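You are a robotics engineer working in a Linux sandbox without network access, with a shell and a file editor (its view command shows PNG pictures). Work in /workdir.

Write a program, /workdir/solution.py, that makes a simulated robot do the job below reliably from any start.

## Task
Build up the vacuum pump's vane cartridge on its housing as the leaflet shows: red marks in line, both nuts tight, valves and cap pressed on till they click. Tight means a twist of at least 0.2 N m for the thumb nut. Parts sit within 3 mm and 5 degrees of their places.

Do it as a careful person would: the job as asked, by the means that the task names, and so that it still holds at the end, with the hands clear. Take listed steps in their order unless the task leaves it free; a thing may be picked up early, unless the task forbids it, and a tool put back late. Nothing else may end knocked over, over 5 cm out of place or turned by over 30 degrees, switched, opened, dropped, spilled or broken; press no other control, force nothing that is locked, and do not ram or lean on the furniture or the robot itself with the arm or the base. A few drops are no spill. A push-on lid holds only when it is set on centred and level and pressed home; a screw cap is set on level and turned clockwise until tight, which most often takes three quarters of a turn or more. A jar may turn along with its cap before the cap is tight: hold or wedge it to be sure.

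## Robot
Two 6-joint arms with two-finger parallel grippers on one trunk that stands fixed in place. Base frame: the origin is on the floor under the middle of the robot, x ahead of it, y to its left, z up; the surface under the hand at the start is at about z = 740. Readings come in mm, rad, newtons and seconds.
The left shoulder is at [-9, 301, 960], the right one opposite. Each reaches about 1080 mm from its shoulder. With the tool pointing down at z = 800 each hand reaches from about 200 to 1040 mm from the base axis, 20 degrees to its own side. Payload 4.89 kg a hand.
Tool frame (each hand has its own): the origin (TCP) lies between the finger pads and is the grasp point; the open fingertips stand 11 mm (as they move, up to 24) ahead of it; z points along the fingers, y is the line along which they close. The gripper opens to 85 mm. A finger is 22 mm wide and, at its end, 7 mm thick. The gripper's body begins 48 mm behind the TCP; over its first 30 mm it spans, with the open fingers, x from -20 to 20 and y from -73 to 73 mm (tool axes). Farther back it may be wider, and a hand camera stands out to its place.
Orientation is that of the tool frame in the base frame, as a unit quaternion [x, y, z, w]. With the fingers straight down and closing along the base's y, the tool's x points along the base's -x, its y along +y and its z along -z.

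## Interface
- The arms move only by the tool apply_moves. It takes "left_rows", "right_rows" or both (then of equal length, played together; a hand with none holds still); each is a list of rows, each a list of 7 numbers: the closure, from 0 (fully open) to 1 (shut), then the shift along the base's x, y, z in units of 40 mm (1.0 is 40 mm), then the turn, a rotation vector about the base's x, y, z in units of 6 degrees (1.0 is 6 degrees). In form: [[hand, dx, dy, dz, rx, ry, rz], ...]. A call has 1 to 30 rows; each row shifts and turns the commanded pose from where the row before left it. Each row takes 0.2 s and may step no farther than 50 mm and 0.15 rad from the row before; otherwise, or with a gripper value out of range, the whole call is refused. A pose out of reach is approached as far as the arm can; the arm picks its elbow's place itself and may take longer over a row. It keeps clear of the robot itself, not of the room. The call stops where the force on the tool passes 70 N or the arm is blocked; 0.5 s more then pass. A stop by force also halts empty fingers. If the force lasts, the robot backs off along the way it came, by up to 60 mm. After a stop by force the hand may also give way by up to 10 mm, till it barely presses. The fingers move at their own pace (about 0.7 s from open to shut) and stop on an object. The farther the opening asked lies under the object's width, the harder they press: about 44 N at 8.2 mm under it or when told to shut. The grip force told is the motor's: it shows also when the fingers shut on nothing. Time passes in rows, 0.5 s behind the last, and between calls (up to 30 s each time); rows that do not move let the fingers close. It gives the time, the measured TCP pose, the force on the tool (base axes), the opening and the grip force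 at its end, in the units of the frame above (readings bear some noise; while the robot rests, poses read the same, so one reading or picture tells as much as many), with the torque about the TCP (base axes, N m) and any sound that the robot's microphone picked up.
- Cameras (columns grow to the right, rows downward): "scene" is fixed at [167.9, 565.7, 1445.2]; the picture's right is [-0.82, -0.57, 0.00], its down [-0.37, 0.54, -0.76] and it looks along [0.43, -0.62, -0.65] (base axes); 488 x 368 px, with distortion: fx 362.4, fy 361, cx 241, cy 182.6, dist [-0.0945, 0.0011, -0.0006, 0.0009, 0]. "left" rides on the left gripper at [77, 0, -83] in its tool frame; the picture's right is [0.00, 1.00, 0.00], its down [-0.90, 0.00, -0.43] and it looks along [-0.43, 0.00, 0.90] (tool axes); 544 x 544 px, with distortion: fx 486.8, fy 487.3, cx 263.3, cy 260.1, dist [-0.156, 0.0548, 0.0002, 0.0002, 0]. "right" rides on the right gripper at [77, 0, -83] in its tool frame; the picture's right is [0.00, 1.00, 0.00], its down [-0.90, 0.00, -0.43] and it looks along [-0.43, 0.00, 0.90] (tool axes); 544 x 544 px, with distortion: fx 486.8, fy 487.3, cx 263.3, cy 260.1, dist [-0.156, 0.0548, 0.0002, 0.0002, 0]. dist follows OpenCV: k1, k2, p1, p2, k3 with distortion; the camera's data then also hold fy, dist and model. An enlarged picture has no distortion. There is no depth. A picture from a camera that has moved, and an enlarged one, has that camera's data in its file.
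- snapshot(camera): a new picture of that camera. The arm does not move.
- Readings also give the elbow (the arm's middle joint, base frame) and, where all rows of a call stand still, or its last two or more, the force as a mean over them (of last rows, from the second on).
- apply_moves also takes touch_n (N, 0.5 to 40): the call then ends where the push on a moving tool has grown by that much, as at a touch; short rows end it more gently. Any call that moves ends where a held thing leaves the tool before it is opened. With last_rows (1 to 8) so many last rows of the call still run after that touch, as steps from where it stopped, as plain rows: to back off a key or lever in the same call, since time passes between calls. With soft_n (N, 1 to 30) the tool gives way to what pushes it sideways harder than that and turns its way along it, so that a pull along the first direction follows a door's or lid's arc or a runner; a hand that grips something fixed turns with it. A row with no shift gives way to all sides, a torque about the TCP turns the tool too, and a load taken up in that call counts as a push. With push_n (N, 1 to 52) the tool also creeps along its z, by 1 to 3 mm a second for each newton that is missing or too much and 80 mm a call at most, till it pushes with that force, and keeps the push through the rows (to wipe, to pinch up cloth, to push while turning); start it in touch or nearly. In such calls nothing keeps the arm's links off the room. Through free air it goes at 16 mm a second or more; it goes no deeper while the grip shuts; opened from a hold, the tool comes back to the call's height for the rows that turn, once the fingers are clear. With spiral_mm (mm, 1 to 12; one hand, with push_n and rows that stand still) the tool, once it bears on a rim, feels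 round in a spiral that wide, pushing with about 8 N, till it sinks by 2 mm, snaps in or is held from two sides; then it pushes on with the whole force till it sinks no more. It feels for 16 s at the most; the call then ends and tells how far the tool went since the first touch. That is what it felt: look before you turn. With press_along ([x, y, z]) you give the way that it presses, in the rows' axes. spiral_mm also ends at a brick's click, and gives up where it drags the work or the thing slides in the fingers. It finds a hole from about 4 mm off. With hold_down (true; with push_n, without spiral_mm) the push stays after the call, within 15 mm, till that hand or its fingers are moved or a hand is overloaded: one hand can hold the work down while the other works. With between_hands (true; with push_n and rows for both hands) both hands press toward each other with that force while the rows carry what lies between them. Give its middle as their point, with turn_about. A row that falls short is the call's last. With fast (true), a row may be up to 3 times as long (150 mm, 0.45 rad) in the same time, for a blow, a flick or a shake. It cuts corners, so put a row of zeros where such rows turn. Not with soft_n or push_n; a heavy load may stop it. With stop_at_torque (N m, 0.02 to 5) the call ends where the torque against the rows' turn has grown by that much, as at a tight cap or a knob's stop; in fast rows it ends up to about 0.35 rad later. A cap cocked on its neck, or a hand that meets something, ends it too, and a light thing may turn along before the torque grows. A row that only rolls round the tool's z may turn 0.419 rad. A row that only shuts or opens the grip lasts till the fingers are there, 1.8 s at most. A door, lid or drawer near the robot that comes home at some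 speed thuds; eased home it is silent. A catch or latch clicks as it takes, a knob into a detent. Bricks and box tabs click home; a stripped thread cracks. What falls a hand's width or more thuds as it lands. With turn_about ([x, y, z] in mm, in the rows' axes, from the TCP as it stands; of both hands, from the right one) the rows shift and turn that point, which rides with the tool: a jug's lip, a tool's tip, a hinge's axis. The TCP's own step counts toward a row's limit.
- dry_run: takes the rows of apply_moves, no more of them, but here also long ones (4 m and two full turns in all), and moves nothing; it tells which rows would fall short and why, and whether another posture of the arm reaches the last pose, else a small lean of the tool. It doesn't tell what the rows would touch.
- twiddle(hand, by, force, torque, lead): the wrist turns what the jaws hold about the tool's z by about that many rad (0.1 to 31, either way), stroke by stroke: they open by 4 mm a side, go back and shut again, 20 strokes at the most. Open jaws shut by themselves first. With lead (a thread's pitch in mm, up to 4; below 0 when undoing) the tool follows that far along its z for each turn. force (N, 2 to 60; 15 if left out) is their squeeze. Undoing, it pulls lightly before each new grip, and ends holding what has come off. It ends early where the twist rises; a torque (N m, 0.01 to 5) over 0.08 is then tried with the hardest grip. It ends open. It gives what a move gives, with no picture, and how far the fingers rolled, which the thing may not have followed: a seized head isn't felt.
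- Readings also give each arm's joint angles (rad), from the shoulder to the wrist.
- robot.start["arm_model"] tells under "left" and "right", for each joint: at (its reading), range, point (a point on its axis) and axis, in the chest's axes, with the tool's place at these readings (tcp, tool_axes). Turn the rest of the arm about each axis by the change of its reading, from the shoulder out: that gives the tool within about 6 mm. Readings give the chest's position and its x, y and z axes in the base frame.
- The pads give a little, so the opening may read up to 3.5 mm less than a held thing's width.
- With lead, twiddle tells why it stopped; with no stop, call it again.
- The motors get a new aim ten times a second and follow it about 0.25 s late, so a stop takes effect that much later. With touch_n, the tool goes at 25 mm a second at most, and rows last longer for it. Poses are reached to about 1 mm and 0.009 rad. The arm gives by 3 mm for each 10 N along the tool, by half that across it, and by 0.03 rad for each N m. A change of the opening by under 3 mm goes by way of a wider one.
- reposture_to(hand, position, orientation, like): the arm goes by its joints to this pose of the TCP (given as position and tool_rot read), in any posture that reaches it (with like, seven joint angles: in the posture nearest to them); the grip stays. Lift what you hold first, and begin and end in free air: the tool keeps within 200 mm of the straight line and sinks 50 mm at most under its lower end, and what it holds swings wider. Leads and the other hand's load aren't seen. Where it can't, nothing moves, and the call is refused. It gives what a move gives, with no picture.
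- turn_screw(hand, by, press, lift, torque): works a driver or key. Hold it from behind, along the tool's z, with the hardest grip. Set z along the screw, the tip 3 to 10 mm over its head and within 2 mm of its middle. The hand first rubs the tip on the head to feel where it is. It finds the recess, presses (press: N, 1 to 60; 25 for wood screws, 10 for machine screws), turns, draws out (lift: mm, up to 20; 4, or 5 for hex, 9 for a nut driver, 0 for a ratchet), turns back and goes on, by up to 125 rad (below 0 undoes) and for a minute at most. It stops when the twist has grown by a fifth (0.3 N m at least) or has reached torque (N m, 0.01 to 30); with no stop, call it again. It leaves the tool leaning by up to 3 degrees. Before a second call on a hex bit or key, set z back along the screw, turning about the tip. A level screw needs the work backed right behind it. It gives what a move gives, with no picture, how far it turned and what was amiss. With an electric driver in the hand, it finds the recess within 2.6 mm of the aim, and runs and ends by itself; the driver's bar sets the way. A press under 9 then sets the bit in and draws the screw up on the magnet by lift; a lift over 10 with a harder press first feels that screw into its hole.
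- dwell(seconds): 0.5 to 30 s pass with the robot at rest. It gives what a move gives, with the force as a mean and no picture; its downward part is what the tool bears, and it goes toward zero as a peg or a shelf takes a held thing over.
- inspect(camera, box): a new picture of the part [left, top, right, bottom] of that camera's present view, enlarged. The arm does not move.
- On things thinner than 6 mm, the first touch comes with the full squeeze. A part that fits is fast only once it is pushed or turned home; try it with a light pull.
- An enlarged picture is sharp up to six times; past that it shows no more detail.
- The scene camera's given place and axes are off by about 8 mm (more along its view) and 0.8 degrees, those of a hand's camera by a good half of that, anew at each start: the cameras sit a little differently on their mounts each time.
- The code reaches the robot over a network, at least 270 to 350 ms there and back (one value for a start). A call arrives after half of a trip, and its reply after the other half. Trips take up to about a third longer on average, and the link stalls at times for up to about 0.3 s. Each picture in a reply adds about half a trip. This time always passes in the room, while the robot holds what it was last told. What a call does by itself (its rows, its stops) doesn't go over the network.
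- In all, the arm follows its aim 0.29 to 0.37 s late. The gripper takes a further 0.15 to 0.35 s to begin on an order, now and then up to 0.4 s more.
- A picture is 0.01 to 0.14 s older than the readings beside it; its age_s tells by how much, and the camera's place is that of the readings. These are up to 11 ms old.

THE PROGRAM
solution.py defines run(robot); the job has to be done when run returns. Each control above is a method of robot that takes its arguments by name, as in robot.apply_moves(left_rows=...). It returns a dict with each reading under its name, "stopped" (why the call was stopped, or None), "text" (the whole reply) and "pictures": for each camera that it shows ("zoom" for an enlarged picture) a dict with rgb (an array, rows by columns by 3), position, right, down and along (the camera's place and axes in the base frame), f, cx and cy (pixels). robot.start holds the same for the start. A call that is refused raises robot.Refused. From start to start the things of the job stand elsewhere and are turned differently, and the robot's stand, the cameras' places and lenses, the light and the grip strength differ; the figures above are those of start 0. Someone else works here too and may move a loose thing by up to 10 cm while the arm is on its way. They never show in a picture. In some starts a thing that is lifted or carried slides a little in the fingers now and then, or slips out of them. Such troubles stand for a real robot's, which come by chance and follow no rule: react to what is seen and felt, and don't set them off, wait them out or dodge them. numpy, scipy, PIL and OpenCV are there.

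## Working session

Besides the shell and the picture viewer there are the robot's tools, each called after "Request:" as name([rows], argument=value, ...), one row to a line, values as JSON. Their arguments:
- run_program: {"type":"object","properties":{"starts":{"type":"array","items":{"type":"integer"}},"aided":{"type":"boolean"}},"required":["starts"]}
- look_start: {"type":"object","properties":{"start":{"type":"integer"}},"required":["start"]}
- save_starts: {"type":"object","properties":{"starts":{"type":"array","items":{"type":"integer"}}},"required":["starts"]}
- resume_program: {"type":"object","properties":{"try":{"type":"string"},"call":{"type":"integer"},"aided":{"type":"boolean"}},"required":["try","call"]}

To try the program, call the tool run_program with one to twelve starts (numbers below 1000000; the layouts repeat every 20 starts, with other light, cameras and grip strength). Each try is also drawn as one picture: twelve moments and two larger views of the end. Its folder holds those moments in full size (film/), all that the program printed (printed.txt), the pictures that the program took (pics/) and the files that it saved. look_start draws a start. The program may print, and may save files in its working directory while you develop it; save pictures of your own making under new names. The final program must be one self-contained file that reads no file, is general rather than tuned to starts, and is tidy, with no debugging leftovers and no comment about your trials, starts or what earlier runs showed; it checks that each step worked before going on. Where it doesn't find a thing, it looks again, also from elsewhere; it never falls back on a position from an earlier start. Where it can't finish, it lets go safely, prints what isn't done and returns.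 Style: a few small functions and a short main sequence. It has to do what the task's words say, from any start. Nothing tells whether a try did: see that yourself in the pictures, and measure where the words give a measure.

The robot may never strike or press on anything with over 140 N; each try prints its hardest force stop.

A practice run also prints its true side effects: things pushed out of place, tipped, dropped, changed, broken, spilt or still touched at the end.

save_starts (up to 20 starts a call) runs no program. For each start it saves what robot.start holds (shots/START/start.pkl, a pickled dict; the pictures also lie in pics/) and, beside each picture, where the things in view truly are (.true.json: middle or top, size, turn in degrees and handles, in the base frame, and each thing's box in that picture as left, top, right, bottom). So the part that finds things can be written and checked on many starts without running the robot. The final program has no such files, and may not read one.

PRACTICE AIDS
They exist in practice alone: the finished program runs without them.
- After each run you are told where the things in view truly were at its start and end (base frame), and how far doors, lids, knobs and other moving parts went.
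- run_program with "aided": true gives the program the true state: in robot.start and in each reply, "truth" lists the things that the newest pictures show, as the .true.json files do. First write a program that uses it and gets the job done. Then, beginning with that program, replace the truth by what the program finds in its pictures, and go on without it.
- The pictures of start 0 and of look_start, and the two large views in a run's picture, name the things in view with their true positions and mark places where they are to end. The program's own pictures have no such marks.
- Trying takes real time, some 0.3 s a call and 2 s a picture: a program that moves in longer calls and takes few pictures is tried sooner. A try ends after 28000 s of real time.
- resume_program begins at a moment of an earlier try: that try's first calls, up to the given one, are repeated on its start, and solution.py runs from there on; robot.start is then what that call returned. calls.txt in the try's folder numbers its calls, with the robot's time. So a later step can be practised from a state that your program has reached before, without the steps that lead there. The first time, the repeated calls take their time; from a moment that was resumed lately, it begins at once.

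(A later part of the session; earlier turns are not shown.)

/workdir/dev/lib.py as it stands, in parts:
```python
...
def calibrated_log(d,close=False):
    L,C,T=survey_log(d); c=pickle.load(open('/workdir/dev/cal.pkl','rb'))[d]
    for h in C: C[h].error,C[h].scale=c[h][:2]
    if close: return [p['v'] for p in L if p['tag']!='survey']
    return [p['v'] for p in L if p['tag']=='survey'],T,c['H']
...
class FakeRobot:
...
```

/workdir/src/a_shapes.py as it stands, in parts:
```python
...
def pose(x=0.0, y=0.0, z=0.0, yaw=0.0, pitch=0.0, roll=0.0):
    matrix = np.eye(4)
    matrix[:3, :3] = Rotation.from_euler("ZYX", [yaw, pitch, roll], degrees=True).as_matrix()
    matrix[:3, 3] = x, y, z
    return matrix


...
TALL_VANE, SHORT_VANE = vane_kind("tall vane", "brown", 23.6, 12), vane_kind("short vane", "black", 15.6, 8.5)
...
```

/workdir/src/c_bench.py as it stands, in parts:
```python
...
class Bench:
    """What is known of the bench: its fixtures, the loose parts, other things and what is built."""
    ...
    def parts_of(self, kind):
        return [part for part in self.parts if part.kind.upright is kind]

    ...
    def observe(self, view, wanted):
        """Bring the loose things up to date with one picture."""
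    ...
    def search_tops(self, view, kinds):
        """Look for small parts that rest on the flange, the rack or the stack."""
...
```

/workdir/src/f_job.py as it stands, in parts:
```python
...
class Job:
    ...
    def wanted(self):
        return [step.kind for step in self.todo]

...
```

```bash
cd /workdir && cat src/e_plan.py
```

```text
# ---------------------------------------------------------------- planning grips

BODY = np.array([(100.0, 0, -87), (-55, 0, -86), (48, 0, -190), (-48, 0, -190)])


@dataclass(eq=False)
class Step:
    """A place for a part, in the housing's frame."""
    kind: Kind
    x: float
    y: float
    z: float
    gates: tuple          # the heights at which the part meets something that guides it
    surface: float = None  # the height that the fingertips must stay over
    finish: str = ""
    period: float = None  # the turn after which the part is right again; 0 for any turn
    gap: float = 5.0      # how far the fingers open to let go

    def __post_init__(self):
        self.surface = self.z if self.surface is None else self.surface
        self.period = self.kind.period if self.period is None else self.period


def box_points(xs, ys, zs, spacing):
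    """Points on the leading face and the two x faces of a box in the tool's frame."""
    x, y, z = (np.linspace(*ends, int(abs(ends[1] - ends[0]) / step) + 2)
               for ends, step in ((xs, spacing), (ys, spacing), (zs, 2 * spacing)))
    return np.vstack([np.stack(np.meshgrid(*axes), -1).reshape(-1, 3) for axes in ((x, y, zs[:1]), (xs, y, z))])


@cache
def hand_points(held, opened):
    """The room that the hand takes as its fingers go from one opening to a wider one."""
    tip, inner, outer = tip_ahead(held), held / 2, opened / 2
    spread = 65 + 12 * opened / FULL_OPENING
    finger = np.vstack([box_points((-11, 11), (inner, outer + 7), (tip, tip - 7), 3),
                        box_points((-11, 11), (inner, outer + 12.5), (tip - 6, tip - 41), 4),
                        box_points((-15, 15), (inner, outer + 33), (tip - 41, tip - 60), 4),
                        box_points((-17.5, 17.5), (min(inner, 9), spread), (tip - 63, -51), 5),
                        box_points((-20, 20), (0, spread), (-51, -106), 10)])
    barrel = [outline(r, r, r, 20)[0] + z * UP for r, z in ((38, -106), (45, -140), (48, -190))]
    return np.vstack([finger, finger * [1, -1, 1], *barrel, box_points((40, 100), (-18, 18), (-87, -125), 12),
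                      box_points((-55, -30), (-18, 18), (-86, -125), 12)])


def clearances(arm, tools, points, solids):
    """How much room the hand and the forearm's end have at poses of one height, up to 6 mm."""
    points, joints = np.array([apply(tool, points) for tool in tools]), np.array([arm.joints(tool) for tool in tools])
    room = np.full(len(tools), 6.0)
    for solid in solids:
        room = np.minimum(room, distance_from(solid, joints).min(1) - 62)
        low = points[0, :, 2] < top_of(solid) + 6 if solid.size[3] < 150 else slice(None)
        if distance_from(solid, apply(tools[0], -20 * UP)) < 150 + 3 * leaning(tools[0]):
            room = np.minimum(room, distance_from(solid, points[:, low]).min(1, initial=6.0))
    return room


def standing_out(solids, z):
    """The solids that rise over a surface which the hand is not going to pass."""
    return [solid for solid in solids if top_of(solid) > z + 1]


def in_reach(arm, tool):
    """Whether the arm gets to a pose from above, with its wrist and the hand's body off the bench."""
    lowest = min(apply(tool, BODY)[:, 2].min(), arm.joints(tool)[:, 2].min() - 62)
    return (lowest > arm.housing[2, 3] - HOUSING_HEIGHT + 10
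            and arm.reaches(tool) and arm.reaches(raised(tool, max(0, 915 - tool[2, 3]))))


@dataclass(eq=False)
class Grip:
    """A way to hold a part: its pose in the tool's frame, its width, and the opening round it."""
    kind: Kind
    pose: np.ndarray
    width: float
    opened: float
    turned: "Grip" = None  # the same grip on the part as it is set down, if it is turned on the way

    @property
    def carried(self):
        return self.turned or self

    def tool(self, place):
        return place @ inverse(self.pose)

    def points(self, gap):
        return hand_points(max(0, self.width - 2), self.width + gap)

    def fits(self, width):
        return max(1.5, self.width - 4) < width < self.width + 2

    def lift(self, depth):
        """How far over its seat the part is let go, if that lies so deep under a surface."""
        tips = apply(inverse(self.pose), [(x, 0, tip_ahead(self.width)) for x in (-11, 11)])
        return max(0.0, depth + 0.8 - tips[:, 2].min())

    def contact(self):
        """How much of the part's axis lies between the pads."""
        kind = self.kind.upright
        axis = apply(self.pose @ self.kind.turn, np.outer(np.arange(kind.neck + 1.5, kind.height - 1, 0.25), UP))
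        return 0.25 * np.sum((abs(axis[:, 0]) < 11) & (abs(axis[:, 2] - tip_ahead(self.width) + 15) < 15))


def grip_of(kind, yaw, shift, gap, lean, bite):
    a, b, _, height = kind.size
    width = 2 * (a if yaw % 180 == 90 else b) * (bite > 0)
    tips = pose(yaw=yaw) @ pose(shift, 0, max(height - bite, 1.2 + 11 * np.sin(np.radians(abs(lean)))), pitch=lean)
    return Grip(kind, inverse(tips @ DOWN @ pose(z=-tip_ahead(max(0, width - 2)))), width, width + gap)


def plain_grips(kind, exact):
    """Batches of like grips that keep a part as it rests, with their costs; exact ones stand upright."""
    a, b, r, _ = kind.size
    reach = 7 if r == b else 9 if a < 20 else 18 if exact else 36
    shifts = [0] if kind is NUT and exact else np.linspace(-reach, reach, 19 if exact else 7)
    sides_ = [range(0, 360, 15)] if r == b else [(0, 180)] if exact or a > 20 else [(0, 180), (90, 270)]
    if kind.righted and kind.size[3] > 5 and r < b:
        shifts = [0]
    leans = [0] if exact or kind.height < 6 else [0, -12, 12, -22, 22, -30, 30]
    bites = [kind.bite] if exact or kind.righted else [kind.bite, 3.0]
    styles = [(1.8 * abs(shift) / reach + 0.1 * abs(lean) + 0.25 * (13 - gap) + 2 * (bite < kind.bite),
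               yaws, (shift, gap, lean, bite))
              for yaws in sides_ for shift in shifts for gap in (13, 8, 5) for lean in leans for bite in bites]
    for cost, yaws, style in sorted(styles, key=lambda style: style[0]):
        yield cost, [grip_of(kind, yaw, *style) for yaw in yaws]


def turning_grip(kind, side, shift, gap, lean):
    """A grip that leans toward the end that is to come up, with the camera on one side or the other."""
    grip = grip_of(kind, 90 - 90 * side, side * shift, gap, side * lean, kind.bite)
    return replace(grip, turned=replace(grip, kind=kind.righted, pose=grip.pose @ kind.turn @ inverse(kind.righted.turn)))


def turning_grips(kind):
    """Batches of like grips that give a fallen part a quarter turn, with their costs."""
    styles, drop = [], 0.7 if kind.upright in (TALL_VANE, SHORT_VANE) else 7
    for lean in (35, 42, 49, 55, 61):
        grips = {shift: turning_grip(kind, 1, shift, 0, lean) for shift in np.arange(-12, kind.size[0] + 15, 0.5)}
        worths = {shift: min(grip.contact(), 8) - 0.5 * grip.turned.lift(0) + 0.01 * shift
                  for shift, grip in grips.items() if grip.contact() > 2 and grip.turned.lift(0) < drop}
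        if worths:
            shift = max(worths, key=worths.get)
            styles += [(0.25 * (13 - gap) + 0.05 * abs(lean - 45) + 0.4 * (8.6 - worths[shift]), side, shift, gap, lean)
                       for side in (1, -1) for gap in (13, 8, 5)]
    for cost, *style in sorted(styles):
        grip = turning_grip(kind, *style)
        yield cost, [replace(grip, pose=grip.pose @ pose(yaw=spin)) for spin in np.arange(0, 360, kind.period or 15)]


def best_setting(arm, grip, step, seat, solids):
    """Of the ways round that a held part may go to its seat, the roomiest: its room and pose."""
    seats = [seat @ pose(yaw=turn) for turn in np.arange(0, 360, step.period or 10)]
    tools = {k: grip.tool(raised(seat, grip.lift(step.surface - step.z))) for k, seat in enumerate(seats)}
    tools = {k: tool for k, tool in tools.items() if in_reach(arm, tool)}
    if not tools:
        return -np.inf, None
    solids = standing_out(solids, seat[2, 3] + step.surface - step.z)
    room = clearances(arm, list(tools.values()), grip.points(step.gap), solids)
    best = np.argmax(np.minimum(room, 3) - [0.004 * abs(arm.twist(tool)) for tool in tools.values()])
    return room[best], seats[list(tools)[best]]


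def best_grip(arm, part, batches, solids, step, seat):
    """The roomiest grip on a part that has room at the part's next seat too."""
    best, best_worth, settings = None, -np.inf, {}
    near = standing_out(solids, part.pose[2, 3] + part.sunk)
    for cost, grips in batches:
        if 10 - cost < best_worth + 0.5:
            break
        grips = [grip for grip in grips if in_reach(arm, grip.tool(part.pose)) and grip.lift(part.sunk) == 0]
        if not grips:
            continue
        tools = [grip.tool(part.pose) for grip in grips]
        rooms = clearances(arm, tools, grips[0].points(grips[0].opened - grips[0].width), near)
        for grip, tool, room in zip(grips, tools, rooms):
            key = tuple(np.round(grip.carried.pose[:3, 0 if step.period else 2:], 2).flat)
            if room > 1.2 and key not in settings:
                settings[key] = best_setting(arm, grip.carried, step, seat, solids)[0]
            if room > 1.2 and settings[key] > 0.2:
                worth = min(room, 5) + 2 * min(settings[key], 2.5) - cost - 0.004 * abs(arm.twist(tool))
                if worth > best_worth:
                    best, best_worth = grip, worth
    return best


def best_drag(arm, part, solids):
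    """Where shut fingertips can bear on a part, and the shift that slides it into the open."""
    solids = standing_out(solids, part.pose[2, 3])
    border = surround(part, -1, 0.5)
    shifts = 45 * outline(1, 1, 1, 24)[1]
    paths = border + shifts[:, None, None] * np.linspace(0, 1, 7)[:, None, None]
    room = np.min([distance_outside(solid.size, apply(inverse(solid.pose), paths)).min(2) for solid in solids], axis=0)
    worths = np.minimum(room[:, -1], 40) + 20 * np.minimum(room.min(1) - room[0, 0], 0)
    tips = [grip_of(part.kind, yaw, shift, 0, 0, 0) for yaw in range(0, 360, 15) for shift in (0, -4, 4, -8, 8)]
    tools = [nudged(tip.tool(part.pose), side * tip.tool(part.pose)[:3, 1]) for tip in tips for side in (0, -4, 4)]
    tools = [tool for tool in tools if in_reach(arm, tool)]
    for shift in shifts[np.argsort(-worths)[:4]] if tools else ():
        rooms = np.min([clearances(arm, [nudged(tool, share * shift) for tool in tools], hand_points(0, 0), solids)
                        for share in (0, 0.5, 1)], axis=0)
        best = np.argmax(np.minimum(rooms, 3) - [0.15 * apart(tool, part.pose) for tool in tools])
        if rooms[best] > 1:
            return tools[best], shift
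    return None
```

```bash
cd /workdir && cat src/f_job.py
```

```text
# ---------------------------------------------------------------- the job

STEPS = [
    Step(SEAL, 0, 0, -8, (SHAFT_TOP, 0), 0),
    Step(TALL_ROTOR, 0, 0, 0, (SHAFT_TOP,)),
    Step(TALL_STATOR, 0, 0, 0, (STUD_TOP,)),
    *[Step(TALL_VANE, x, 0, 0, (24,), 24) for x in (-14.4, 14.4)],
    Step(MIDDLE_PLATE, 0, 0, 24, (STUD_TOP,)),
    Step(SHORT_ROTOR, 0, 0, 34, (SHAFT_TOP,)),
    Step(SHORT_STATOR, 0, 0, 34, (STUD_TOP,)),
    *[Step(SHORT_VANE, x, 0, 34, (50,), 50) for x in (-14.4, 14.4)],
    Step(COVER, 0, 0, 50, (STUD_TOP,)),
    *[Step(DOWEL, x, y, -11.8, (62,), 62) for x, y in DOWEL_HOLES],
    *[Step(COLLAR, x, y, 62, (STUD_TOP,)) for x, y in STUDS],
    *[Step(NUT, x, y, 72, (STUD_TOP,), finish="screw") for x, y in STUDS],
    Step(CAP, 0, 0, 62, (67,), finish="click"),
    *[Step(VALVE, x, y, 62, (68.3,), finish="click") for x, y in NIPPLES],
]

SURVEY = {"right": [(450, -170, 0, 10), (450, -370, -10, 10), (450, -370, -65, 0), (600, -370, -45, 0),
                    (730, -340, -15, 0), (610, -220, 0, 10), (760, -170, 0, 10), (760, -20, 0, 10)],
          "left": [(450, 250, 0, 10), (450, 40, 0, 10), (600, 90, 0, 10), (600, 280, 0, 10), (730, 210, 10, 0)]}
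BENCH_HEIGHT = 740.0
ATTEMPTS = 12
SEATED = 2.2       # how far over its seat a part may seem to be when it is home
THREAD = 6.0       # how far over its seat a nut meets the thread
NUT_TORQUE = 0.4


def survey_poses(arm, offset):
    return [pose(x - offset, y, 1080 - offset, yaw, pitch) @ DOWN for x, y, yaw, pitch in SURVEY[arm.side]]


class Job:
    def __init__(self, robot):
        self.robot, self.arms = robot, [Arm(robot, "right"), Arm(robot, "left")]
        self.bench, self.arm, self.todo = None, self.arms[1], list(STEPS)

    # ---- getting about

    def use(self, arm):
        """Send the other arm to its rest before this one works."""
        if self.arm is not arm:
            self.travel(self.arm.rest)
        self.arm = arm

    def above(self, tool):
        """The pose over this one at which the hand and its load clear the studs."""
        hang = max(25, np.linalg.norm(self.arm.held.pose[:3, 3])) if self.arm.held else 25
        return raised(tool, max(0, self.bench.housing[2, 3] + STUD_TOP + 14 + hang - tool[2, 3]))

    def refuge(self, tool):
        """The nearest upright pose at which the hand may turn, clear of the leaflet and the wall."""
        x, y, z = tool[:3, 3]
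        x, y = min(x, self.bench.housing[0, 3] + 40 + 0.5 * (z - 900)), max(y, self.bench.walls[1].pose[1, 3] + 320)
        return pose(x, y, z, self.arm.twist(tool) - self.arm.twist(pose(x, y, z) @ DOWN)) @ DOWN

    def travel(self, goal):
        arm = self.arm
        if self.bench is None:
            return arm.move(goal)
        start, end = self.above(arm.tool), self.above(goal)
        if apart(start, end) < 15 and np.linalg.norm(turn_between(start, end)) < 10:
            return arm.move(goal)
        return arm.move(start, self.refuge(start), self.refuge(end), end, goal)

    def look_from(self, arm, tool):
        self.use(arm)
        arm.opening = FULL_OPENING
        self.travel(tool)
        return arm.snapshot()

    # ---- finding things

    def calibrate(self, guess):
        """Look at the housing from several sides, to learn its pose and the camera's mount."""
        arm, point, views = self.arm, guess[:3, 3], []
        ahead = -arm.twist(pose(*point) @ DOWN)
        level = [pose(*point + 130 * UP, ahead + turn) @ DOWN for turn in (-80, 80)]
        for tool in (aimed(point, 250, ahead, 12), level[0], aimed(point, 250, ahead, -20, 55),
                     aimed(point, 250, ahead, -20, -55), level[1]):
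            arm.move(tool)
            views.append(arm.close_up(point + 10 * UP, 85))
        found = calibrate(views, guess)
        say(arm.side, "housing", found.pose[:3, 3], heading(found.pose), found.score)
        if found.score < 0.5:
            raise Trouble(f"the {arm.side} camera does not make out the housing")
        arm.housing = found.pose
        return views

    def map_bench(self, offset):
        right, left = self.arms
        views = [self.look_from(right, tool) for tool in survey_poses(right, offset)]
        found = strongest([part for view in views for part in housings(view, BENCH_HEIGHT)])
        if not found:
            raise Trouble("the housing is not in sight")
        close = self.calibrate(found[0].pose)
        views += [self.look_from(left, tool) for tool in survey_poses(left, offset)]
        close += self.calibrate(right.housing)
        self.bench = Bench(right.housing, views)
        for view in views + close:
            self.bench.observe(view, self.wanted())
        for view in close:
            self.bench.search_tops(view, [SHORT_VANE])
        say("parts", [(p.kind.name, int(p.pose[0, 3]), int(p.pose[1, 3]), round(float(p.score), 2)) for p in self.bench.parts])

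    def explore(self):
        """Map the bench; where that fails, once more from other places."""
        try:
            self.map_bench(0)
        except Trouble as trouble:
            print(f"{trouble}; looking again")
            self.map_bench(40)

    def wanted(self):
        return [step.kind for step in self.todo]

    def lookouts(self, near):
        """Arms and poses to look from: round a likely spot, round the housing, then everywhere."""
        for point in (near, self.bench.housing[:3, 3]):
            arm = self.arms[int(point[1] > 100)]
            self.use(arm)
            for yaw in (0, 80, -80):
                yield arm, self.refuge(aimed([*point[:2], self.bench.z], 320, yaw))
        for offset in (0, 40):
            for arm in sorted(self.arms, key=lambda arm: arm is not self.arm):
                yield from ((arm, tool) for tool in survey_poses(arm, offset))

    def locate(self, kind):
        """The next part of a kind to take; if too few are known, they are searched for first."""
        bench, lookouts = self.bench, self.lookouts(self.arm.tool[:3, 3])
        while len(bench.parts_of(kind)) < self.wanted().count(kind) and (lookout := next(lookouts, None)):
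            bench.upset.add(kind)
            view = self.look_from(*lookout)
            bench.observe(view, self.wanted())
            bench.search_tops(view, [kind, *FALLEN.get(kind, [])])
            say("search", kind.name, [(p.kind.size, p.pose[:3, 3].round(), round(float(p.score), 2)) for p in bench.parts_of(kind)], view=view, parts=bench.parts)
        if not bench.parts_of(kind):
            raise Missing(f"no {kind.name} can be found")
        return max(bench.parts_of(kind), key=lambda part: part.score + overlap(part, bench.top()))

    # ---- planning

    def seat(self, arm, step):
        """A step's pose as an arm sees it; the vanes go where their rotor's slots are."""
        frame = self.bench.rotor if step.kind in (TALL_VANE, SHORT_VANE) and step.gates else np.eye(4)
        return arm.housing @ frame @ pose(step.x, step.y, step.z)

    def asides(self, kind, part=None):
        """Places in the open where a part can be set down, to be gripped anew."""
        bench = self.bench
        if kind is DOWEL:
            spots = [apply(inverse(bench.housing), pin.pose[:3, 3]) for pin in bench.pins()
                     if not any(overlap(pin, other) for other in bench.parts)]
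            return [Step(kind, x, y, z, (z + SLEEVE_DEPTH,), z + SLEEVE_DEPTH) for x, y, z in spots]
        return [Step(kind, x, y, -HOUSING_HEIGHT, (), period=180 * bool(kind.righted), gap=12)
                for x, y in bench.free_spots(kind, part)]

    def plan(self, part, step):
        """An arm, a grip and where it takes the part: to its place if possible, else a stage nearer."""
        kind, solids = part.kind, self.bench.obstacles(but=part)
        arms = sorted(self.arms, key=lambda arm: np.linalg.norm(part.pose[:3, 3] - arm.base) + 130 * (arm.side == "left"))
        ways = [(partial(plain_grips, kind, True), [step])] if kind is step.kind else \
            [(partial(turning_grips, kind), [step] * (step.kind is DOWEL) + self.asides(kind.righted, part))]
        for batches, goals in ways + [(partial(plain_grips, kind, False), self.asides(kind, part))]:
            for goal, arm in product(goals, arms):
                if grip := best_grip(arm, part, batches(), solids, goal, self.seat(arm, goal)):
                    return arm, grip, goal
        return min(arms, key=lambda arm: not in_reach(arm, raised(pose(*part.pose[:3, 3]) @ DOWN, 40))), None, None

    # ---- taking a part

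    def fetch(self, step):
        """Take up a part for a step; gives where it is to go, or None if it had to be freed first."""
        part = self.locate(step.kind)
        arm, grip, goal = self.plan(part, step)
        hover = grip.tool(part.pose) if grip and leaning(grip.pose) < 5 else aimed(part.pose[:3, 3], 230, 0)
        self.use(arm)
        view = self.look_from(arm, self.above(hover) if grip and leaning(grip.pose) < 5 else self.refuge(self.above(hover)))
        self.bench.observe(view, self.wanted())
        parts = sorted(self.bench.parts_of(step.kind), key=lambda other: apart(other.pose, part.pose))
        if not parts:
            raise Trouble(f"the {step.kind.name} is no longer there")
        arm, grip, goal = self.plan(parts[0], step)
        self.use(arm)
        if grip:
            self.pick(parts[0], grip)
        else:
            self.drag(parts[0])
        return goal

    def look_closely(self, part):
        """A part's exact pose, from an enlarged picture; it is struck from the map either way."""
        arm, kind = self.arm, part.kind
        guess = raised(part.pose, arm.housing[2, 3] - self.bench.housing[2, 3])
        view = arm.close_up(apply(guess, max(0.7 * kind.height, kind.height - 12) * UP), kind.size[0] + 16)
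        seen = refind(view, kind.above(max(part.sunk - 1, kind.height - 36)), guess, 4, 6 if kind.period else 0)
        say("look", kind.name, kind.size[3], arm.side, part.pose[:3, 3], seen.pose[:3, 3] - guess[:3, 3], seen.score, view=view, parts=[seen])
        self.bench.parts.remove(part)
        if seen.score < 0.38:
            self.bench.doubts.append(part)
            raise Trouble(f"the {kind.name} is not where it seemed to be")
        return seen.pose

    def pick(self, part, grip):
        arm, kind = self.arm, part.kind
        tool = grip.tool(part.pose)
        clear = part.pose[2, 3] + kind.height + 3 - apply(tool, [(x, 0, 24) for x in (-11, 11)])[:, 2].min()
        arm.opening = grip.opened
        self.travel(raised(tool, clear + 18))
        place = self.look_closely(part)
        tool, pads = grip.tool(place), 20 * UP
        solids = standing_out(self.bench.obstacles(but=part), part.pose[2, 3] + part.sunk)
        room = min(clearances(arm, [tool], grip.points(grip.opened - grip.width), solids)[0], (grip.opened - grip.width) / 2)
        arm.settle(raised(tool, clear), pads, np.clip(room - 2, 0.7, 20))
        arm.move(raised(tool, -2 * (kind.height < 6)), pace=4, touch_n=5)
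        if arm.tool[2, 3] - tool[2, 3] > 2.5:
            self.bench.parts.append(part)
            self.bench.bumps += [post(pose(*apply(arm.tool, (0, side * (grip.opened / 2 + 3), 24))), 0, 0, 3, 0) for side in (-1, 1)]
            raise Trouble(f"the fingers met something beside the {kind.name}")
        if kind.height > 6:
            arm.settle(tool, pads, 0.8 if abs(grip.pose[0, 3]) > 2 or kind.bite < 7 else 1.6)
        slip = apply(inverse(arm.tool) @ tool, pads) - pads
        arm.set_fingers(grip.width - 10)
        say("gripped", arm.width, "room", room, "grip", grip.pose[:3, 3], round(leaning(grip.pose)), grip.opened, "slip", slip)
        if not grip.fits(arm.width):
            raise Trouble(f"the fingers missed the {kind.name}")
        arm.held = replace(grip.carried, pose=nudged(grip.carried.pose, slip * [1, 0, 1]))

    def drag(self, part):
        """Slide a part that is too hemmed in to grip out into the open."""
        arm = self.arm
        way = best_drag(arm, part, self.bench.obstacles(but=part))
        if way is None:
            self.bench.parts.remove(part)
            self.bench.doubts.append(part)
            raise Trouble(f"there is no room to take the {part.kind.name}")
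        tool, shift = way
        say("drag", part.kind.name, part.pose[:3, 3], tool[:3, 3], shift)
        self.travel(raised(tool, 30))
        tool = nudged(tool, self.look_closely(part)[:3, 3] - part.pose[:3, 3])
        arm.set_fingers(0)
        arm.settle(raised(tool, 16), 20 * UP, 0.8)
        arm.lower(tool[2, 3] - 3, 3)
        arm.move(nudged(arm.tool, shift), pace=3, push_n=6)
        say("dragged", arm.tool[:3, 3] - tool[:3, 3])
        arm.move(self.above(arm.tool))

    # ---- setting a part on

    def measure_grip(self):
        """See how the part sits in the fingers, for it may have slid."""
        arm, grip = self.arm, self.arm.held
        kind, swing = grip.kind, 2.0 if grip.kind is DOWEL else 0.5
        view = arm.close_up(apply(arm.tool @ grip.pose, kind.height / 2 * UP), max(kind.size[0], kind.height / 2.5) + 14)
        expected, pads = view.tool @ grip.pose, apply(inverse(grip.pose), 20 * UP)
        steady = fit([view], kind, expected, (0.4, 0.3, 0.3, swing / 2, swing, 0.4), 1.5 * swing + 0.5, view.tool, pads)
        slid = max((fit([view], kind, raised(expected, -depth), (1, 0.3, 2, swing / 2, 2, 0.5), swing + 1, view.tool, pads)
                    for depth in (2, 4, 6, 8)), key=lambda part: part.score)
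        seen = slid if slid.score > max(0.5, steady.score + 0.12) else steady
        say("in hand", arm.width, *[w for p in (steady, slid) for w in ((inverse(view.tool) @ p.pose)[:3, 3] - grip.pose[:3, 3], turn_between(grip.pose, inverse(view.tool) @ p.pose), p.score)], "SLID" * int(seen is slid), view=view, parts=[seen, Part(kind, expected)])
        if seen is slid or (kind is DOWEL and seen.score > 0.4):
            arm.held = replace(grip, pose=inverse(view.tool) @ seen.pose)

    def bring(self, step):
        """Carry the held part over its seat and line it up with what guides it; gives the seat."""
        arm = self.arm
        _, seat = best_setting(arm, arm.held, step, self.seat(arm, step), self.bench.obstacles())
        if seat is None:
            raise Trouble(f"the place for the {step.kind.name} is out of reach")
        self.travel(self.above(arm.held.tool(seat)))
        self.measure_grip()
        if not step.gates:
            arm.move(arm.held.tool(raised(seat, 32)))
        for gate in step.gates:
            tool = arm.held.tool(raised(seat, gate + 3 - step.z))
            arm.move(tool, pace=5, touch_n=6)
            if arm.tool[2, 3] - tool[2, 3] > 3:
                say("stopped before gate", arm.tool[2, 3] - tool[2, 3])
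                break
            arm.settle(tool, arm.held.pose[:3, 3], 0.65)
            say("off by", apply(arm.tool, arm.held.pose[:3, 3]) - apply(tool, arm.held.pose[:3, 3]), turn_between(tool, arm.tool))
        return seat

    def sink(self, step, seat):
        """Lower the held part, and wiggle it where it catches; gives how far it stays short."""
        arm = self.arm
        goal = arm.held.tool(raised(seat, arm.held.lift(step.surface - step.z) + THREAD * (step.finish == "screw")))
        arm.lower(goal[2, 3] - 2, 6)
        say("lowered", arm.tool[2, 3] - goal[2, 3])
        for radius, twist in ((1.6, 0), (2.4, 0.8), (3.2, 0.8)):
            if arm.tool[2, 3] - goal[2, 3] > SEATED and step.gates:
                arm.wiggle(goal[:2, 3], radius, twist * bool(step.kind.period))
                say("wiggled", arm.tool[:3, 3] - goal[:3, 3], turn_between(goal, arm.tool))
        return arm.tool[2, 3] - goal[2, 3]

    def press(self, clicks):
        """Press the held part till it has clicked."""
        arm = self.arm
        for force in (22, 34, 46):
            if arm.clicks == clicks:
                arm.move(raised(arm.tool, -force / 3 - 3), pace=2, touch_n=force)
                say("pressed", force, arm.tool[2, 3], arm.clicks - clicks)
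        return arm.clicks > clicks

    def screw(self):
        """Turn the held nut down till it is tight."""
        arm = self.arm
        for _ in range(4):
            reply = arm.note(self.robot.twiddle(hand=arm.side, by=31, force=15, torque=NUT_TORQUE, lead=1.0))
            arm.held, arm.opening = None, arm.width
            say("twiddled", arm.tool[2, 3], reply["stopped"], reply.get("fingers rolled"))
            if reply["stopped"]:
                return "rose to the torque" in reply["stopped"]
        return False

    def put(self, step):
        """Set the held part at a place and let go; tells whether it was felt to be home."""
        arm, clicks, entry = self.arm, self.arm.clicks, max(step.gates, default=step.z + 8)
        margin = 15 if step.kind is DOWEL else 3

        def caught():
            part = arm.tool @ arm.held.pose
            return apart(part, self.seat(arm, step)) < 4 and part[2, 3] - arm.housing[2, 3] < entry - margin

        for _ in range(3):
            seat = arm.tool @ arm.held.pose if caught() else self.bring(step)
            home = self.sink(step, raised(seat, self.seat(arm, step)[2, 3] - seat[2, 3])) < SEATED
            if home or (caught() and not step.finish):
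                break
            arm.move(self.above(arm.tool))
        else:
            raise Trouble(f"the {step.kind.name} will not go into its place")
        if step.finish:
            home = self.screw() if step.finish == "screw" else self.press(clicks)
        if arm.held:
            arm.set_fingers(arm.held.width + step.gap)
        arm.move(self.above(arm.tool))
        if step not in self.todo:
            place = raised(seat, self.bench.housing[2, 3] + step.z - seat[2, 3])
            self.bench.parts.append(Part(step.kind, place, 1.0, step.surface - step.z))
        return home

    # ---- checking

    def check(self, step, felt):
        """Look at a step's place; a part that is there but not home goes back on the map."""
        arm, bench, seat = self.arm, self.bench, self.seat(self.arm, step)
        arm.opening = FULL_OPENING
        self.travel(self.above(aimed(apply(arm.housing, 40 * UP), 190, 0, -6)))
        view = arm.close_up(apply(arm.housing, (step.z + min(step.kind.height, 74)) * UP), 62)
        seen = find_over(view, step.kind, seat, max(step.gates) - step.z + 2)
        height = seen.pose[2, 3] - seat[2, 3]
        say("check", step.kind.name, felt, (inverse(seat) @ seen.pose)[:3, 3], turn_between(seat, seen.pose)[2], seen.score, view=view, parts=[seen, Part(seen.kind, seat)])
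        proud = seen.score > 0.5 and height > SEATED + 0.6
        if not proud and (felt or (seen.score > 0.5 and not step.finish)):
            bench.add(Part(step.kind, bench.housing @ inverse(arm.housing) @ seat))
            bench.watch_rotor(view, arm.housing)
            say("rotor", bench.rotor[:2, 3], heading(bench.rotor))
            return True
        if seen.score > 0.5:
            place = bench.housing @ inverse(arm.housing) @ seen.pose
            bench.parts.append(Part(step.kind, place, 1.0, max(0, step.surface - step.z - height)))
        return False

    def recover(self, step):
        """Get the hand clear and empty; tells whether the part has come to its place after all."""
        arm = self.arm
        say("recover", arm.tool[:3, 3], arm.width)
        if not arm.held:
            arm.set_fingers(max(arm.opening, arm.width + 5))
        arm.move(self.above(arm.tool))
        if arm.held:
            self.set_aside()
            return False
        return apart(arm.tool, self.bench.housing) < 70 and self.check(step, False)

    def set_aside(self):
        arm, solids = self.arm, self.bench.obstacles()
        goals = self.asides(arm.held.kind)
        if not goals:
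            raise Trouble(f"there is no place to set down the {arm.held.kind.name}")
        self.put(max(goals, key=lambda goal: min(3, best_setting(arm, arm.held, goal, self.seat(arm, goal), solids)[0])))

    def complete(self, step):
        """Do one step, with as many fresh tries as it takes, within reason."""
        troubled, self.bench.bumps, self.bench.doubts = False, [], []
        for _ in range(ATTEMPTS):
            try:
                if troubled and self.recover(step):
                    return
                troubled, goal = False, self.fetch(step)
                if goal is step and self.check(step, self.put(step)):
                    return
                if goal not in (step, None):
                    self.put(goal)
            except Trouble as trouble:
                print(trouble)
                troubled = True
        raise Trouble(f"the {step.kind.name} could not be set in its place")

    def withdraw(self):
        """Set down whatever is still held and take the hand away."""
        with suppress(Trouble, self.robot.Refused):
            if self.arm.held:
                self.set_aside()
        with suppress(Trouble, self.robot.Refused):
            self.travel(self.arm.rest)


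def run(robot):
    job = Job(robot)
    try:
        job.explore()
        while job.todo:
            checkpoint(job)
            job.complete(job.todo[0])
            job.todo.pop(0)
    except (Trouble, Missing, robot.Refused) as reason:
        print(f"Stopped, as {reason}. Not done: {', '.join(kind.name for kind in job.wanted())}.")
    job.withdraw()
```

```bash
cd /workdir && cat dev/debug.py dev/lib.py dev/t_plan.py dev/t_show.py dev/mont.py build.sh; ls runs; cat dev/collect.py
```

```text
# ---- dev only
import pickle, time, re, traceback, sys, base64, zlib
np.set_printoptions(precision=2, suppress=True, linewidth=200)
_N, _CALLS, _T, _SPY = [0], [0], [0.0], []
_KINDS = [SEAL, TALL_ROTOR, SHORT_ROTOR, TALL_STATOR, SHORT_STATOR, TALL_VANE, SHORT_VANE, MIDDLE_PLATE, COVER, DOWEL, COLLAR, NUT, CAP, VALVE, HOUSING, RACK]
_KINDS += [f for k in _KINDS for f in FALLEN.get(k, [])]
def _kid(kind): return next(i for i, k in enumerate(_KINDS) if k.name == kind.name and k.size == kind.size and np.allclose(k.turn, kind.turn))
def say(*words, view=None, parts=()):
    tag = ""
    if view is not None:
        _N[0] += 1; tag = f"[v{_N[0]}]"
        im = view.rgb[..., ::-1].copy()
        for p in (parts if words[0] == "search" else parts[:1]):
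            e = moved(p.kind.edges, p.pose); e = e[showing(e, view.pose[:3, 3])]
            for u in view.project(e[:, 0]):
                if abs(u).max() < 2000: cv2.circle(im, (int(u[0] * 8), int(u[1] * 8)), 6, (0, 255, 0), -1, cv2.LINE_AA, 3)
        cv2.imwrite(f"v{_N[0]:03d}.jpg", im)
        pickle.dump((words[0], view.picture, view.camera.error, view.camera.scale, view.camera.offset, view.camera.wood, [(_kid(p.kind), p.pose, p.score) for p in parts], _SPY[0].truth), open(f"v{_N[0]:03d}.pkl", "wb"))
        if _SPY[0].truth and words[0] in ("check", "search"):
            tag += " T:" + str([(t["centre"], t.get("tilt")) for t in _SPY[0].truth if t["name"] == words[1]])
    print(f"c{_CALLS[0]} {_T[0]:.0f}s", *[f"{w:.2f}" if isinstance(w, float) else w for w in words], tag, flush=True)
_view_init = View.__init__
def _init(self, picture, camera):
    _view_init(self, picture, camera); self.picture = dict(picture)
View.__init__ = _init
def _pack(x):
    if isinstance(x, Part): return ("P", _kid(x.kind), x.pose, float(x.score), x.sunk)
    if isinstance(x, Solid): return ("S", x.pose, x.size)
    if isinstance(x, Grip): return ("G", _kid(x.kind), x.pose, x.width, x.opened)
    if isinstance(x, set): return ("K", [_kid(k) for k in x])
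    if isinstance(x, list): return [_pack(v) for v in x]
    return x
def _unpack(x):
    if isinstance(x, list): return [_unpack(v) for v in x]
    if isinstance(x, tuple) and isinstance(x[0], str):
        return {"P": lambda k, *r: Part(_KINDS[k], *r), "S": Solid, "G": lambda k, *r: Grip(_KINDS[k], *r), "K": lambda l: {_KINDS[k] for k in l}}[x[0]](*x[1:])
    return x
def checkpoint(job):
    state = dict(bench={k: _pack(v) for k, v in vars(job.bench).items()}, todo=len(job.todo), arm=job.arms.index(job.arm),
                 arms=[(dict(vars(a.camera), offsets=a.camera.offsets[-9:]), a.housing, a.opening, _pack(a.held), {k: (v if k != "rgb" else [0] * len(v)) for k, v in a.lens.items()}, a.base) for a in job.arms])
    pickle.dump(state, open(f"state_{_CALLS[0]:04d}.pkl", "wb"))
    if job.todo and not job.arm.held: say("== step", len(STEPS) - len(job.todo), job.todo[0].kind.name)
def restore(job, state):
    job.bench = Bench.__new__(Bench); vars(job.bench).update({k: _unpack(v) for k, v in state["bench"].items()})
    job.todo, job.arm = STEPS[len(STEPS) - state["todo"]:], job.arms[state["arm"]]
    for a, (cam, a.housing, a.opening, held, a.lens, a.base) in zip(job.arms, state["arms"]):
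        vars(a.camera).update(cam); a.held = _unpack(held)
class _Spy:
    def __init__(s, robot): s.r = robot; s.start = robot.start; s.Refused = robot.Refused; s.truth = None; _SPY.append(s)
    def __getattr__(s, name):
        def call(**a):
            _CALLS[0] += 1
            r = getattr(s.r, name)(**a)
            _T[0] = r.get("t", _T[0])
            heard = [(k, v) for k, v in r.items() if "sound" in k or "heard" in k]
            if (r.get("stopped") and "as much as was asked" not in r["stopped"]) or heard: say("  !", name, (r.get("stopped") or "")[:110], heard)
            if r.get("truth"): s.truth = r["truth"]
            return r
        return call
STATE = None
_run = run
def run(robot):
    t = time.process_time()
    if STATE:
        robot.start["pictures"] = {"left": None, "right": None}
        def explore(job): restore(job, pickle.loads(zlib.decompress(base64.b64decode(STATE)))); resumed(job)
        Job.explore = explore
    try: _run(_Spy(robot))
    except Exception: traceback.print_exc(file=sys.stdout)
    say("cpu", time.process_time() - t)
    print("." * 1500)
def resumed(job): pass
import glob,pickle,json,sys,time
sys.path.insert(0,'/workdir/dev')
from mont import mont
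for _f in sorted(glob.glob('/workdir/src/*.py'))+['/workdir/dev/debug.py']: exec(compile(open(_f).read(),_f,'exec'))
def say(*a,**k): pass
def draw(view,parts,label=True):
    im=view.rgb[...,::-1].copy()
    for p in parts:
        e=moved(p.kind.edges,p.pose); e=e[showing(e,view.pose[:3,3])]
        for u in view.project(e[:,0]):
            if abs(u).max()<3000: cv2.circle(im,(int(u[0]*8),int(u[1]*8)),4,(0,255,0),-1,cv2.LINE_AA,3)
        u=view.project(p.pose[:3,3])
        if label and abs(u).max()<3000: cv2.putText(im,f'{p.kind.name[:9]} {p.score:.2f}',(int(u[0])+8,int(u[1])-8),0,.4,(0,0,255),1)
    return im
def survey_log(d):
    L=pickle.load(open(d+'/log.pkl','rb')); C={'left':Camera(),'right':Camera()}
    for p in L: p['v']=C[p['h']].view(p,p['tool'][0])
    T={(t['name'],*t['centre']):t for p in L if p.get('truth') for t in p['truth']}
    return L,C,list(T.values())
def calibrated_log(d,close=False):
    L,C,T=survey_log(d); c=pickle.load(open('/workdir/dev/cal.pkl','rb'))[d]
    for h in C: C[h].error,C[h].scale=c[h][:2]
    if close: return [p['v'] for p in L if p['tag']!='survey']
    return [p['v'] for p in L if p['tag']=='survey'],T,c['H']
KINDS={k.name:k for k in _KINDS if not k.righted}
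def loadv(f):
    label,pic,err,scale,off,wood,parts=pickle.load(open(f,'rb'))[:7]
    c=Camera(); c.error,c.scale,c.offset,c.wood=err,scale,off,wood
    return label,View(pic,c),[Part(KINDS[n] if isinstance(n,str) else _KINDS[n],p,s) for n,p,s in parts]
class FakeRobot:
    class Refused(Exception): pass
    def __init__(s,k=0): s.start=pickle.load(open(f'/workdir/shots/{k}/start.pkl','rb'))
def load_job(f):
    j=Job(FakeRobot()); restore(j,pickle.load(open(f,'rb'))); return j
exec(open('/workdir/dev/lib.py').read())
import multiprocessing as mp
def one(d):
    V,T,H=calibrated_log(d)
    j=Job(FakeRobot(d.split("start")[1])); j.bench=b=Bench(H,V)
    for a in j.arms: a.housing=H
    for v in V: b.observe(v,j.wanted())
    for v in calibrated_log(d,True): b.observe(v,j.wanted()); b.search_tops(v,[SHORT_VANE])
    s=d[9:]+': '; t0=time.time()
    for k in set(j.wanted()):
        if len(b.parts_of(k))!=j.wanted().count(k): s+=f"COUNT {k.name} {[(round(float(p.score),2),*p.pose[:3,3].astype(int).tolist()) for p in b.parts_of(k)]}; "
    for st in STEPS:
        if b.parts_of(st.kind):
            p=max(b.parts_of(st.kind),key=lambda p:p.score)
            a,g,goal=j.plan(p,st); b.parts.remove(p)
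            if not g: s+=f'DRAG {st.kind.name}; '
            else:
                t=g.tool(p.pose)
                room=clearances(a,[t],g.points(g.opened-g.width),standing_out(b.obstacles(p),p.pose[2,3]+p.sunk))[0]; room2=best_setting(a,g,goal,j.seat(a,goal),b.obstacles())[0]
                if goal is not st or room<2.3 or room2<.6 or d.endswith('t3'): s+=f"{st.kind.name} {a.side[0]} {'' if goal is st else 'VIA'} x{g.pose[0,3]:.0f} l{leaning(g.pose):.0f} {room:.1f}/{room2:.1f}; "
        b.add(Part(st.kind,H@pose(st.x,st.y,st.z)))
    return s+f' t={time.time()-t0:.0f}'
with mp.Pool(2) as P:
    for s in P.imap(one,[glob.glob(f'runs/00[78]_start{k}')[0] for k in sys.argv[1:]]): print(s,flush=True)
exec(open('/workdir/dev/lib.py').read())
ims=[]
for i,f in enumerate(sys.argv[3:]):
    label,v,ps=loadv(f); cv2.imwrite(f'/tmp/s_{i:02d}.png',v.rgb[...,::-1]); ims.append(f'/tmp/s_{i:02d}.png')
import os; os.system(f'python3 dev/mont.py {sys.argv[1]} {sys.argv[2]} '+' '.join(ims))
import sys,glob,cv2,numpy as np
def mont(ims,cols=3,size=None,out='/tmp/a.png',labels=None):
    size=size or ims[0].shape[1]
    rows=(len(ims)+cols-1)//cols
    W=np.zeros((rows*size,cols*size,3),np.uint8)
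    for i,im in enumerate(ims):
        k=size/max(im.shape[:2]); im=cv2.resize(im,None,fx=k,fy=k,interpolation=cv2.INTER_AREA)[:size,:size].copy()
        if labels: cv2.putText(im,str(labels[i]),(3,14),0,.45,(0,255,255),1)
        W[(i//cols)*size:(i//cols)*size+im.shape[0],(i%cols)*size:(i%cols)*size+im.shape[1]]=im
    cv2.imwrite(out,W)
if __name__=='__main__':
    cols,size=int(sys.argv[1]),int(sys.argv[2])
    f=sys.argv[3:]
    mont([cv2.imread(x) for x in f],cols,size,labels=[x.split('/')[-1][:-4] for x in f])
#!/bin/sh
cd /workdir; cat src/*.py > solution.py; [ "$1" = final ] || cat dev/debug.py >> solution.py; python3 -c "exec(open('solution.py').read())"
002_start0
003_start0
004_start0
005_start0
006_start0
007_start1
007_start2
007_start3
007_start4
008_start10
008_start11
008_start12
008_start13
008_start14
008_start15
008_start16
008_start5
008_start6
008_start7
008_start8
008_start9
009_start0
010_start0
010_start16
011_start16
012_start0
import numpy as np, cv2, pickle
from scipy.spatial.transform import Rotation as Rot
np.set_printoptions(precision=2,suppress=True,linewidth=200)
D=Rot.from_quat([0,1,0,0])
def yawR(a,tilt=0): return Rot.from_euler('z',a,degrees=True)*Rot.from_euler('y',tilt,degrees=True)*D
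class B:
    def __init__(s,robot): s.r=robot; s.st=dict(robot.start); s.g={'left':0,'right':0}; s.log=[]
    def pose(s,h): return np.array(s.st[h+'_position']),Rot.from_quat(s.st[h+'_tool_rot'])
    def go(s,h,p,R,g=None,step=40,**kw):
        if g is not None: s.g[h]=g
        p0,R0=s.pose(h)
        d=np.array(p)-p0; w=(R*R0.inv()).as_rotvec()
        n=int(min(30,max(1,np.ceil(np.linalg.norm(d)/step),np.ceil(np.linalg.norm(w)/0.14))))
        row=[s.g[h],*(d/n/40),*(np.degrees(w/n)/6)]
        r=s.r.apply_moves(**{h+'_rows':[row]*n},**kw)
        s.st.update(r)
        return r
    def err(s,h,p,R):
        p0,R0=s.pose(h)
        return p0-np.array(p),np.degrees((R0*R.inv()).as_rotvec())
    def dwell(s,t=0.5): s.st.update(s.r.dwell(seconds=t))
    def aim(s,h,tgt,R,dist):
        c=np.array([77,0,-83.]);a=np.array([-.4305,0,.9026])
        return s.go(h,np.array(tgt)-R.apply(c+a*dist),R)
    def zoom(s,h,z,c=(263,260),tag=''):
        k=272/z
        r=s.r.inspect(camera=h,box=[c[0]-k,c[1]-k,c[0]+k,c[1]+k])
        p=dict(r['pictures']['zoom']); p['tool']=(s.st[h+'_position'],s.st[h+'_tool_rot']); p['tag']=tag;p['h']=h
        s.log.append(p); return r
    def snap(s,h,tag=''):
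        r=s.r.snapshot(camera=h)
        p=dict(r['pictures'][h]); p['tool']=(s.st.get(h+'_position'),s.st.get(h+'_tool_rot')); p['tag']=tag;p['h']=h;p['truth']=r.get('truth')
        s.log.append(p); return r
    def save(s): pickle.dump(s.log,open('log.pkl','wb'))
def run(robot):
    b=B(robot); T=[]
    def view(h,x,y,yaw,tilt):
        r=b.go(h,[x,y,1080],yawR(yaw,tilt)); r=b.snap(h,'survey'); T.extend(r['truth'])
    b.go('left',[470,250,1080],yawR(0,10))
    b.snap('left','survey')
    view('right',470,-360,-10,10)
    view('right',720,-340,-15,0)
    view('right',760,-90,0,10)
    view('right',470,-90,0,10)
    d=[t['centre'] for t in T if t['name']=='dowel pin']
    H=[d[0][0]-48,max(x[1] for x in d)+164,780]
    print(H)
    def calib(h):
        b.go(h,[H[0]-100,H[1],1000],D)
        for yaw,tilt,dist in ((-80,0,230),(0,22,230),(0,-20,240),(80,0,230)):
            b.aim(h,H,yawR(yaw,tilt),dist); b.zoom(h,1.9,tag='calib')
    calib('right')
    b.go('right',[450,-380,1080],D)
    view('left',720,230,10,0)
    calib('left')
    b.save()
```

```bash
cd /workdir && cat > dev/t_det.py <<'EOF'
exec(open('/workdir/dev/lib.py').read())
import multiprocessing as mp
def rep(b,j):
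    s=''
    for k in dict.fromkeys(j.wanted()):
        if len(b.parts_of(k))!=j.wanted().count(k): s+=f"{k.name} {[(round(float(p.score),2),*p.pose[:3,3].astype(int).tolist()) for p in b.parts_of(k)]}; "
    return s
def one(d):
    V,T,H=calibrated_log(d)
    t0=time.process_time()
    j=Job(FakeRobot(d.split("start")[1])); j.bench=b=Bench(H,V)
    for v in V: b.observe(v,j.wanted())
    s=d[9:]+f' t={time.process_time()-t0:.0f} survey: '+rep(b,j)
    C=calibrated_log(d,True)
    for v in C: b.observe(v,j.wanted())
    s+='\n    +close: '+rep(b,j)
    for v in C: b.search_tops(v,[SHORT_VANE])
    s+=f'\n    +tops t={time.process_time()-t0:.0f}: '+rep(b,j)
    return s
with mp.Pool(2) as P:
    for s in P.imap(one,[glob.glob(f'runs/00[78]_start{k}')[0] for k in sys.argv[1:]]): print(s,flush=True)
EOF
export OMP_NUM_THREADS=1 OPENBLAS_NUM_THREADS=1; time python3 dev/t_det.py 1 2 3 4 5 7 9 12
```

```text
start1 t=18 survey: tall stator []; 
    +close: tall stator []; 
    +tops t=35: tall stator []; short vane [(0.68, 710, -120, 752), (0.56, 647, -221, 740), (0.42, 738, -117, 752), (0.37, 575, 96, 740)]; 
start2 t=20 survey: tall vane [(0.9, 725, -206, 752)]; short vane [(0.81, 719, -337, 740), (0.7, 762, -337, 739), (0.65, 603, -21, 740)]; 
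    +close: tall vane [(0.9, 725, -206, 752)]; short vane [(0.81, 719, -337, 740), (0.7, 762, -337, 739), (0.65, 603, -21, 740)]; 
    +tops t=36: tall vane [(0.9, 725, -206, 752)]; short vane [(0.81, 719, -337, 740), (0.7, 762, -337, 739), (0.65, 603, -21, 740), (0.47, 738, -117, 752)]; 
start3 t=18 survey: tall stator []; tall vane [(0.9, 727, -205, 752)]; short vane [(0.73, 724, -337, 740), (0.72, 618, -384, 740), (0.54, 607, 32, 740), (0.41, 632, 118, 740)]; 
    +close: tall stator []; tall vane [(0.9, 727, -205, 752)]; short vane [(0.73, 724, -337, 740), (0.72, 618, -384, 740), (0.54, 607, 32, 740), (0.41, 632, 118, 740)]; thumb nut [(0.72, 634, -191, 740)]; 
    +tops t=31: tall stator []; tall vane [(0.9, 727, -205, 752)]; short vane [(0.73, 724, -337, 740), (0.72, 618, -384, 740), (0.54, 607, 32, 740), (0.41, 632, 118, 740)]; thumb nut [(0.72, 634, -191, 740)]; 
start4 t=21 survey: short stator []; 
    +close: short stator []; 
    +tops t=36: short stator []; 
start5 t=17 survey: tall stator []; short vane [(0.82, 489, -383, 740), (0.76, 724, -337, 740), (0.71, 767, -337, 740), (0.64, 602, -442, 740), (0.43, 678, 121, 740)]; 
    +close: tall stator []; short vane [(0.82, 489, -383, 740), (0.76, 724, -337, 740), (0.71, 767, -337, 740), (0.64, 602, -442, 740), (0.43, 678, 121, 740)]; 
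    +tops t=33: tall stator []; short vane [(0.82, 489, -383, 740), (0.76, 724, -337, 740), (0.71, 767, -337, 740), (0.64, 602, -442, 740), (0.43, 678, 121, 740), (0.42, 738, -116, 752)]; 
start7 t=18 survey: thumb nut [(0.67, 685, -440, 740)]; 
    +close: thumb nut [(0.67, 685, -440, 740)]; 
    +tops t=34: short vane [(0.63, 488, -295, 740), (0.6, 811, -293, 740), (0.54, 710, -163, 780), (0.43, 727, -216, 752)]; thumb nut [(0.67, 685, -440, 740)]; 
start9 t=18 survey: 
    +close: 
    +tops t=35: short vane [(0.82, 677, -23, 752), (0.76, 509, -437, 740), (0.75, 724, -337, 740), (0.44, 721, -54, 780)]; 
start12 t=20 survey: short vane []; 
    +close: short vane []; 
    +tops t=35: short vane []; 
real	2m24.342s
user	4m29.633s
sys	0m7.315s
```

```bash
cd /workdir && diff dev/src_v1/b_vision.py src/b_vision.py | head -150; diff dev/src_v1/c_bench.py src/c_bench.py | grep '^<' | head -120
```

```text
178c178
< def fit(views, kind, guess, sigmas, reach, axes=np.eye(4)):
---
> def fit(views, kind, guess, sigmas, reach, axes=np.eye(4), pivot=(0, 0, 0)):
184c184
<         frame[:3, 3] = found[:3, 3]
---
>         frame[:3, 3] = apply(found, pivot)
189c189
<         found = nudged(found, frame[:3, :3] @ step[:3], frame[:3, :3] @ step[3:])
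---
>         found = nudged(frame, frame[:3, :3] @ step[:3], frame[:3, :3] @ step[3:]) @ inverse(frame) @ found
225c225
<     edges, yaws = kind.edges, np.arange(0, 180, 12.0)
---
>     edges, yaws = kind.edges, np.arange(0, 180, 12.0 if a < 20 else 4.0)
228c228
<     elif b > 10:
---
>     elif b > 20:
323a324,333
> def find_over(view, kind, seat, height):
>     """Find a part by its top, at its seat or up to some height over it."""
>     top = kind.above(kind.height - (9 if kind is DOWEL else 3))
>     spots = seat[:3, 3] + np.outer(np.arange(-1, height, 0.5), UP)
>     scores, _ = scan(view, top.edges, spots, [heading(seat)], 1)
>     starts = [seat, pose(*spots[scores.argmax()], heading(seat))]
>     found = [fit([view], top, start, (0.6, 0.6, 2, 0, 0, 2 if kind.period else 0), 1.3) for start in starts]
>     return found[1] if found[1].score > found[0].score + 0.1 else found[0]
> 
> 
340a351
>     camera.error, camera.scale = np.eye(4), 1.0
<         self.rack = max(racks, key=lambda rack: rack.score, default=None)
<         self.parts, self.clutter, self.built = [], [], []
<         return [self.leaflet, self.rack, Solid(rack, (97, 11, 1, 6)), *[post(rack, x, 18, 7, 38) for x in (-36, 36)],
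<                 Solid(floor, (*PLATE, HOUSING_HEIGHT)), Solid(self.housing, (5.1, 3.5, 1, SHAFT_TOP)),
<                 *[post(self.housing, x, y, 3, STUD_TOP) for x, y in STUDS],
<         return [*self.fixtures(), self.flange, *self.walls, *loose]
<     def observe(self, view):
<         racked = [part for part in self.parts if overlap(part, self.rack)]
<         free = self.open_pixels(view, [*self.fixtures(), self.flange, *racked])
<             new = detect(view, family, self.z, free)
<             if part not in racked and self.in_view(view, part):
<         self.parts = strongest(found + [part for part in self.parts if part.score > 0.25])
<     def search_flange(self, view):
<         """Look for small parts that stand on the housing's flange."""
<         free = silhouettes(view, [self.flange], self.z, 8) & ~silhouettes(view, self.fixtures(), self.z, 0)
<         for kind in (SHORT_VANE, TALL_VANE):
<             found = detect(view, [kind], self.z + FLANGE_HEIGHT, free, 25)
<             self.parts = strongest(self.parts + [part for part in found if overlap(part, self.flange)])
```

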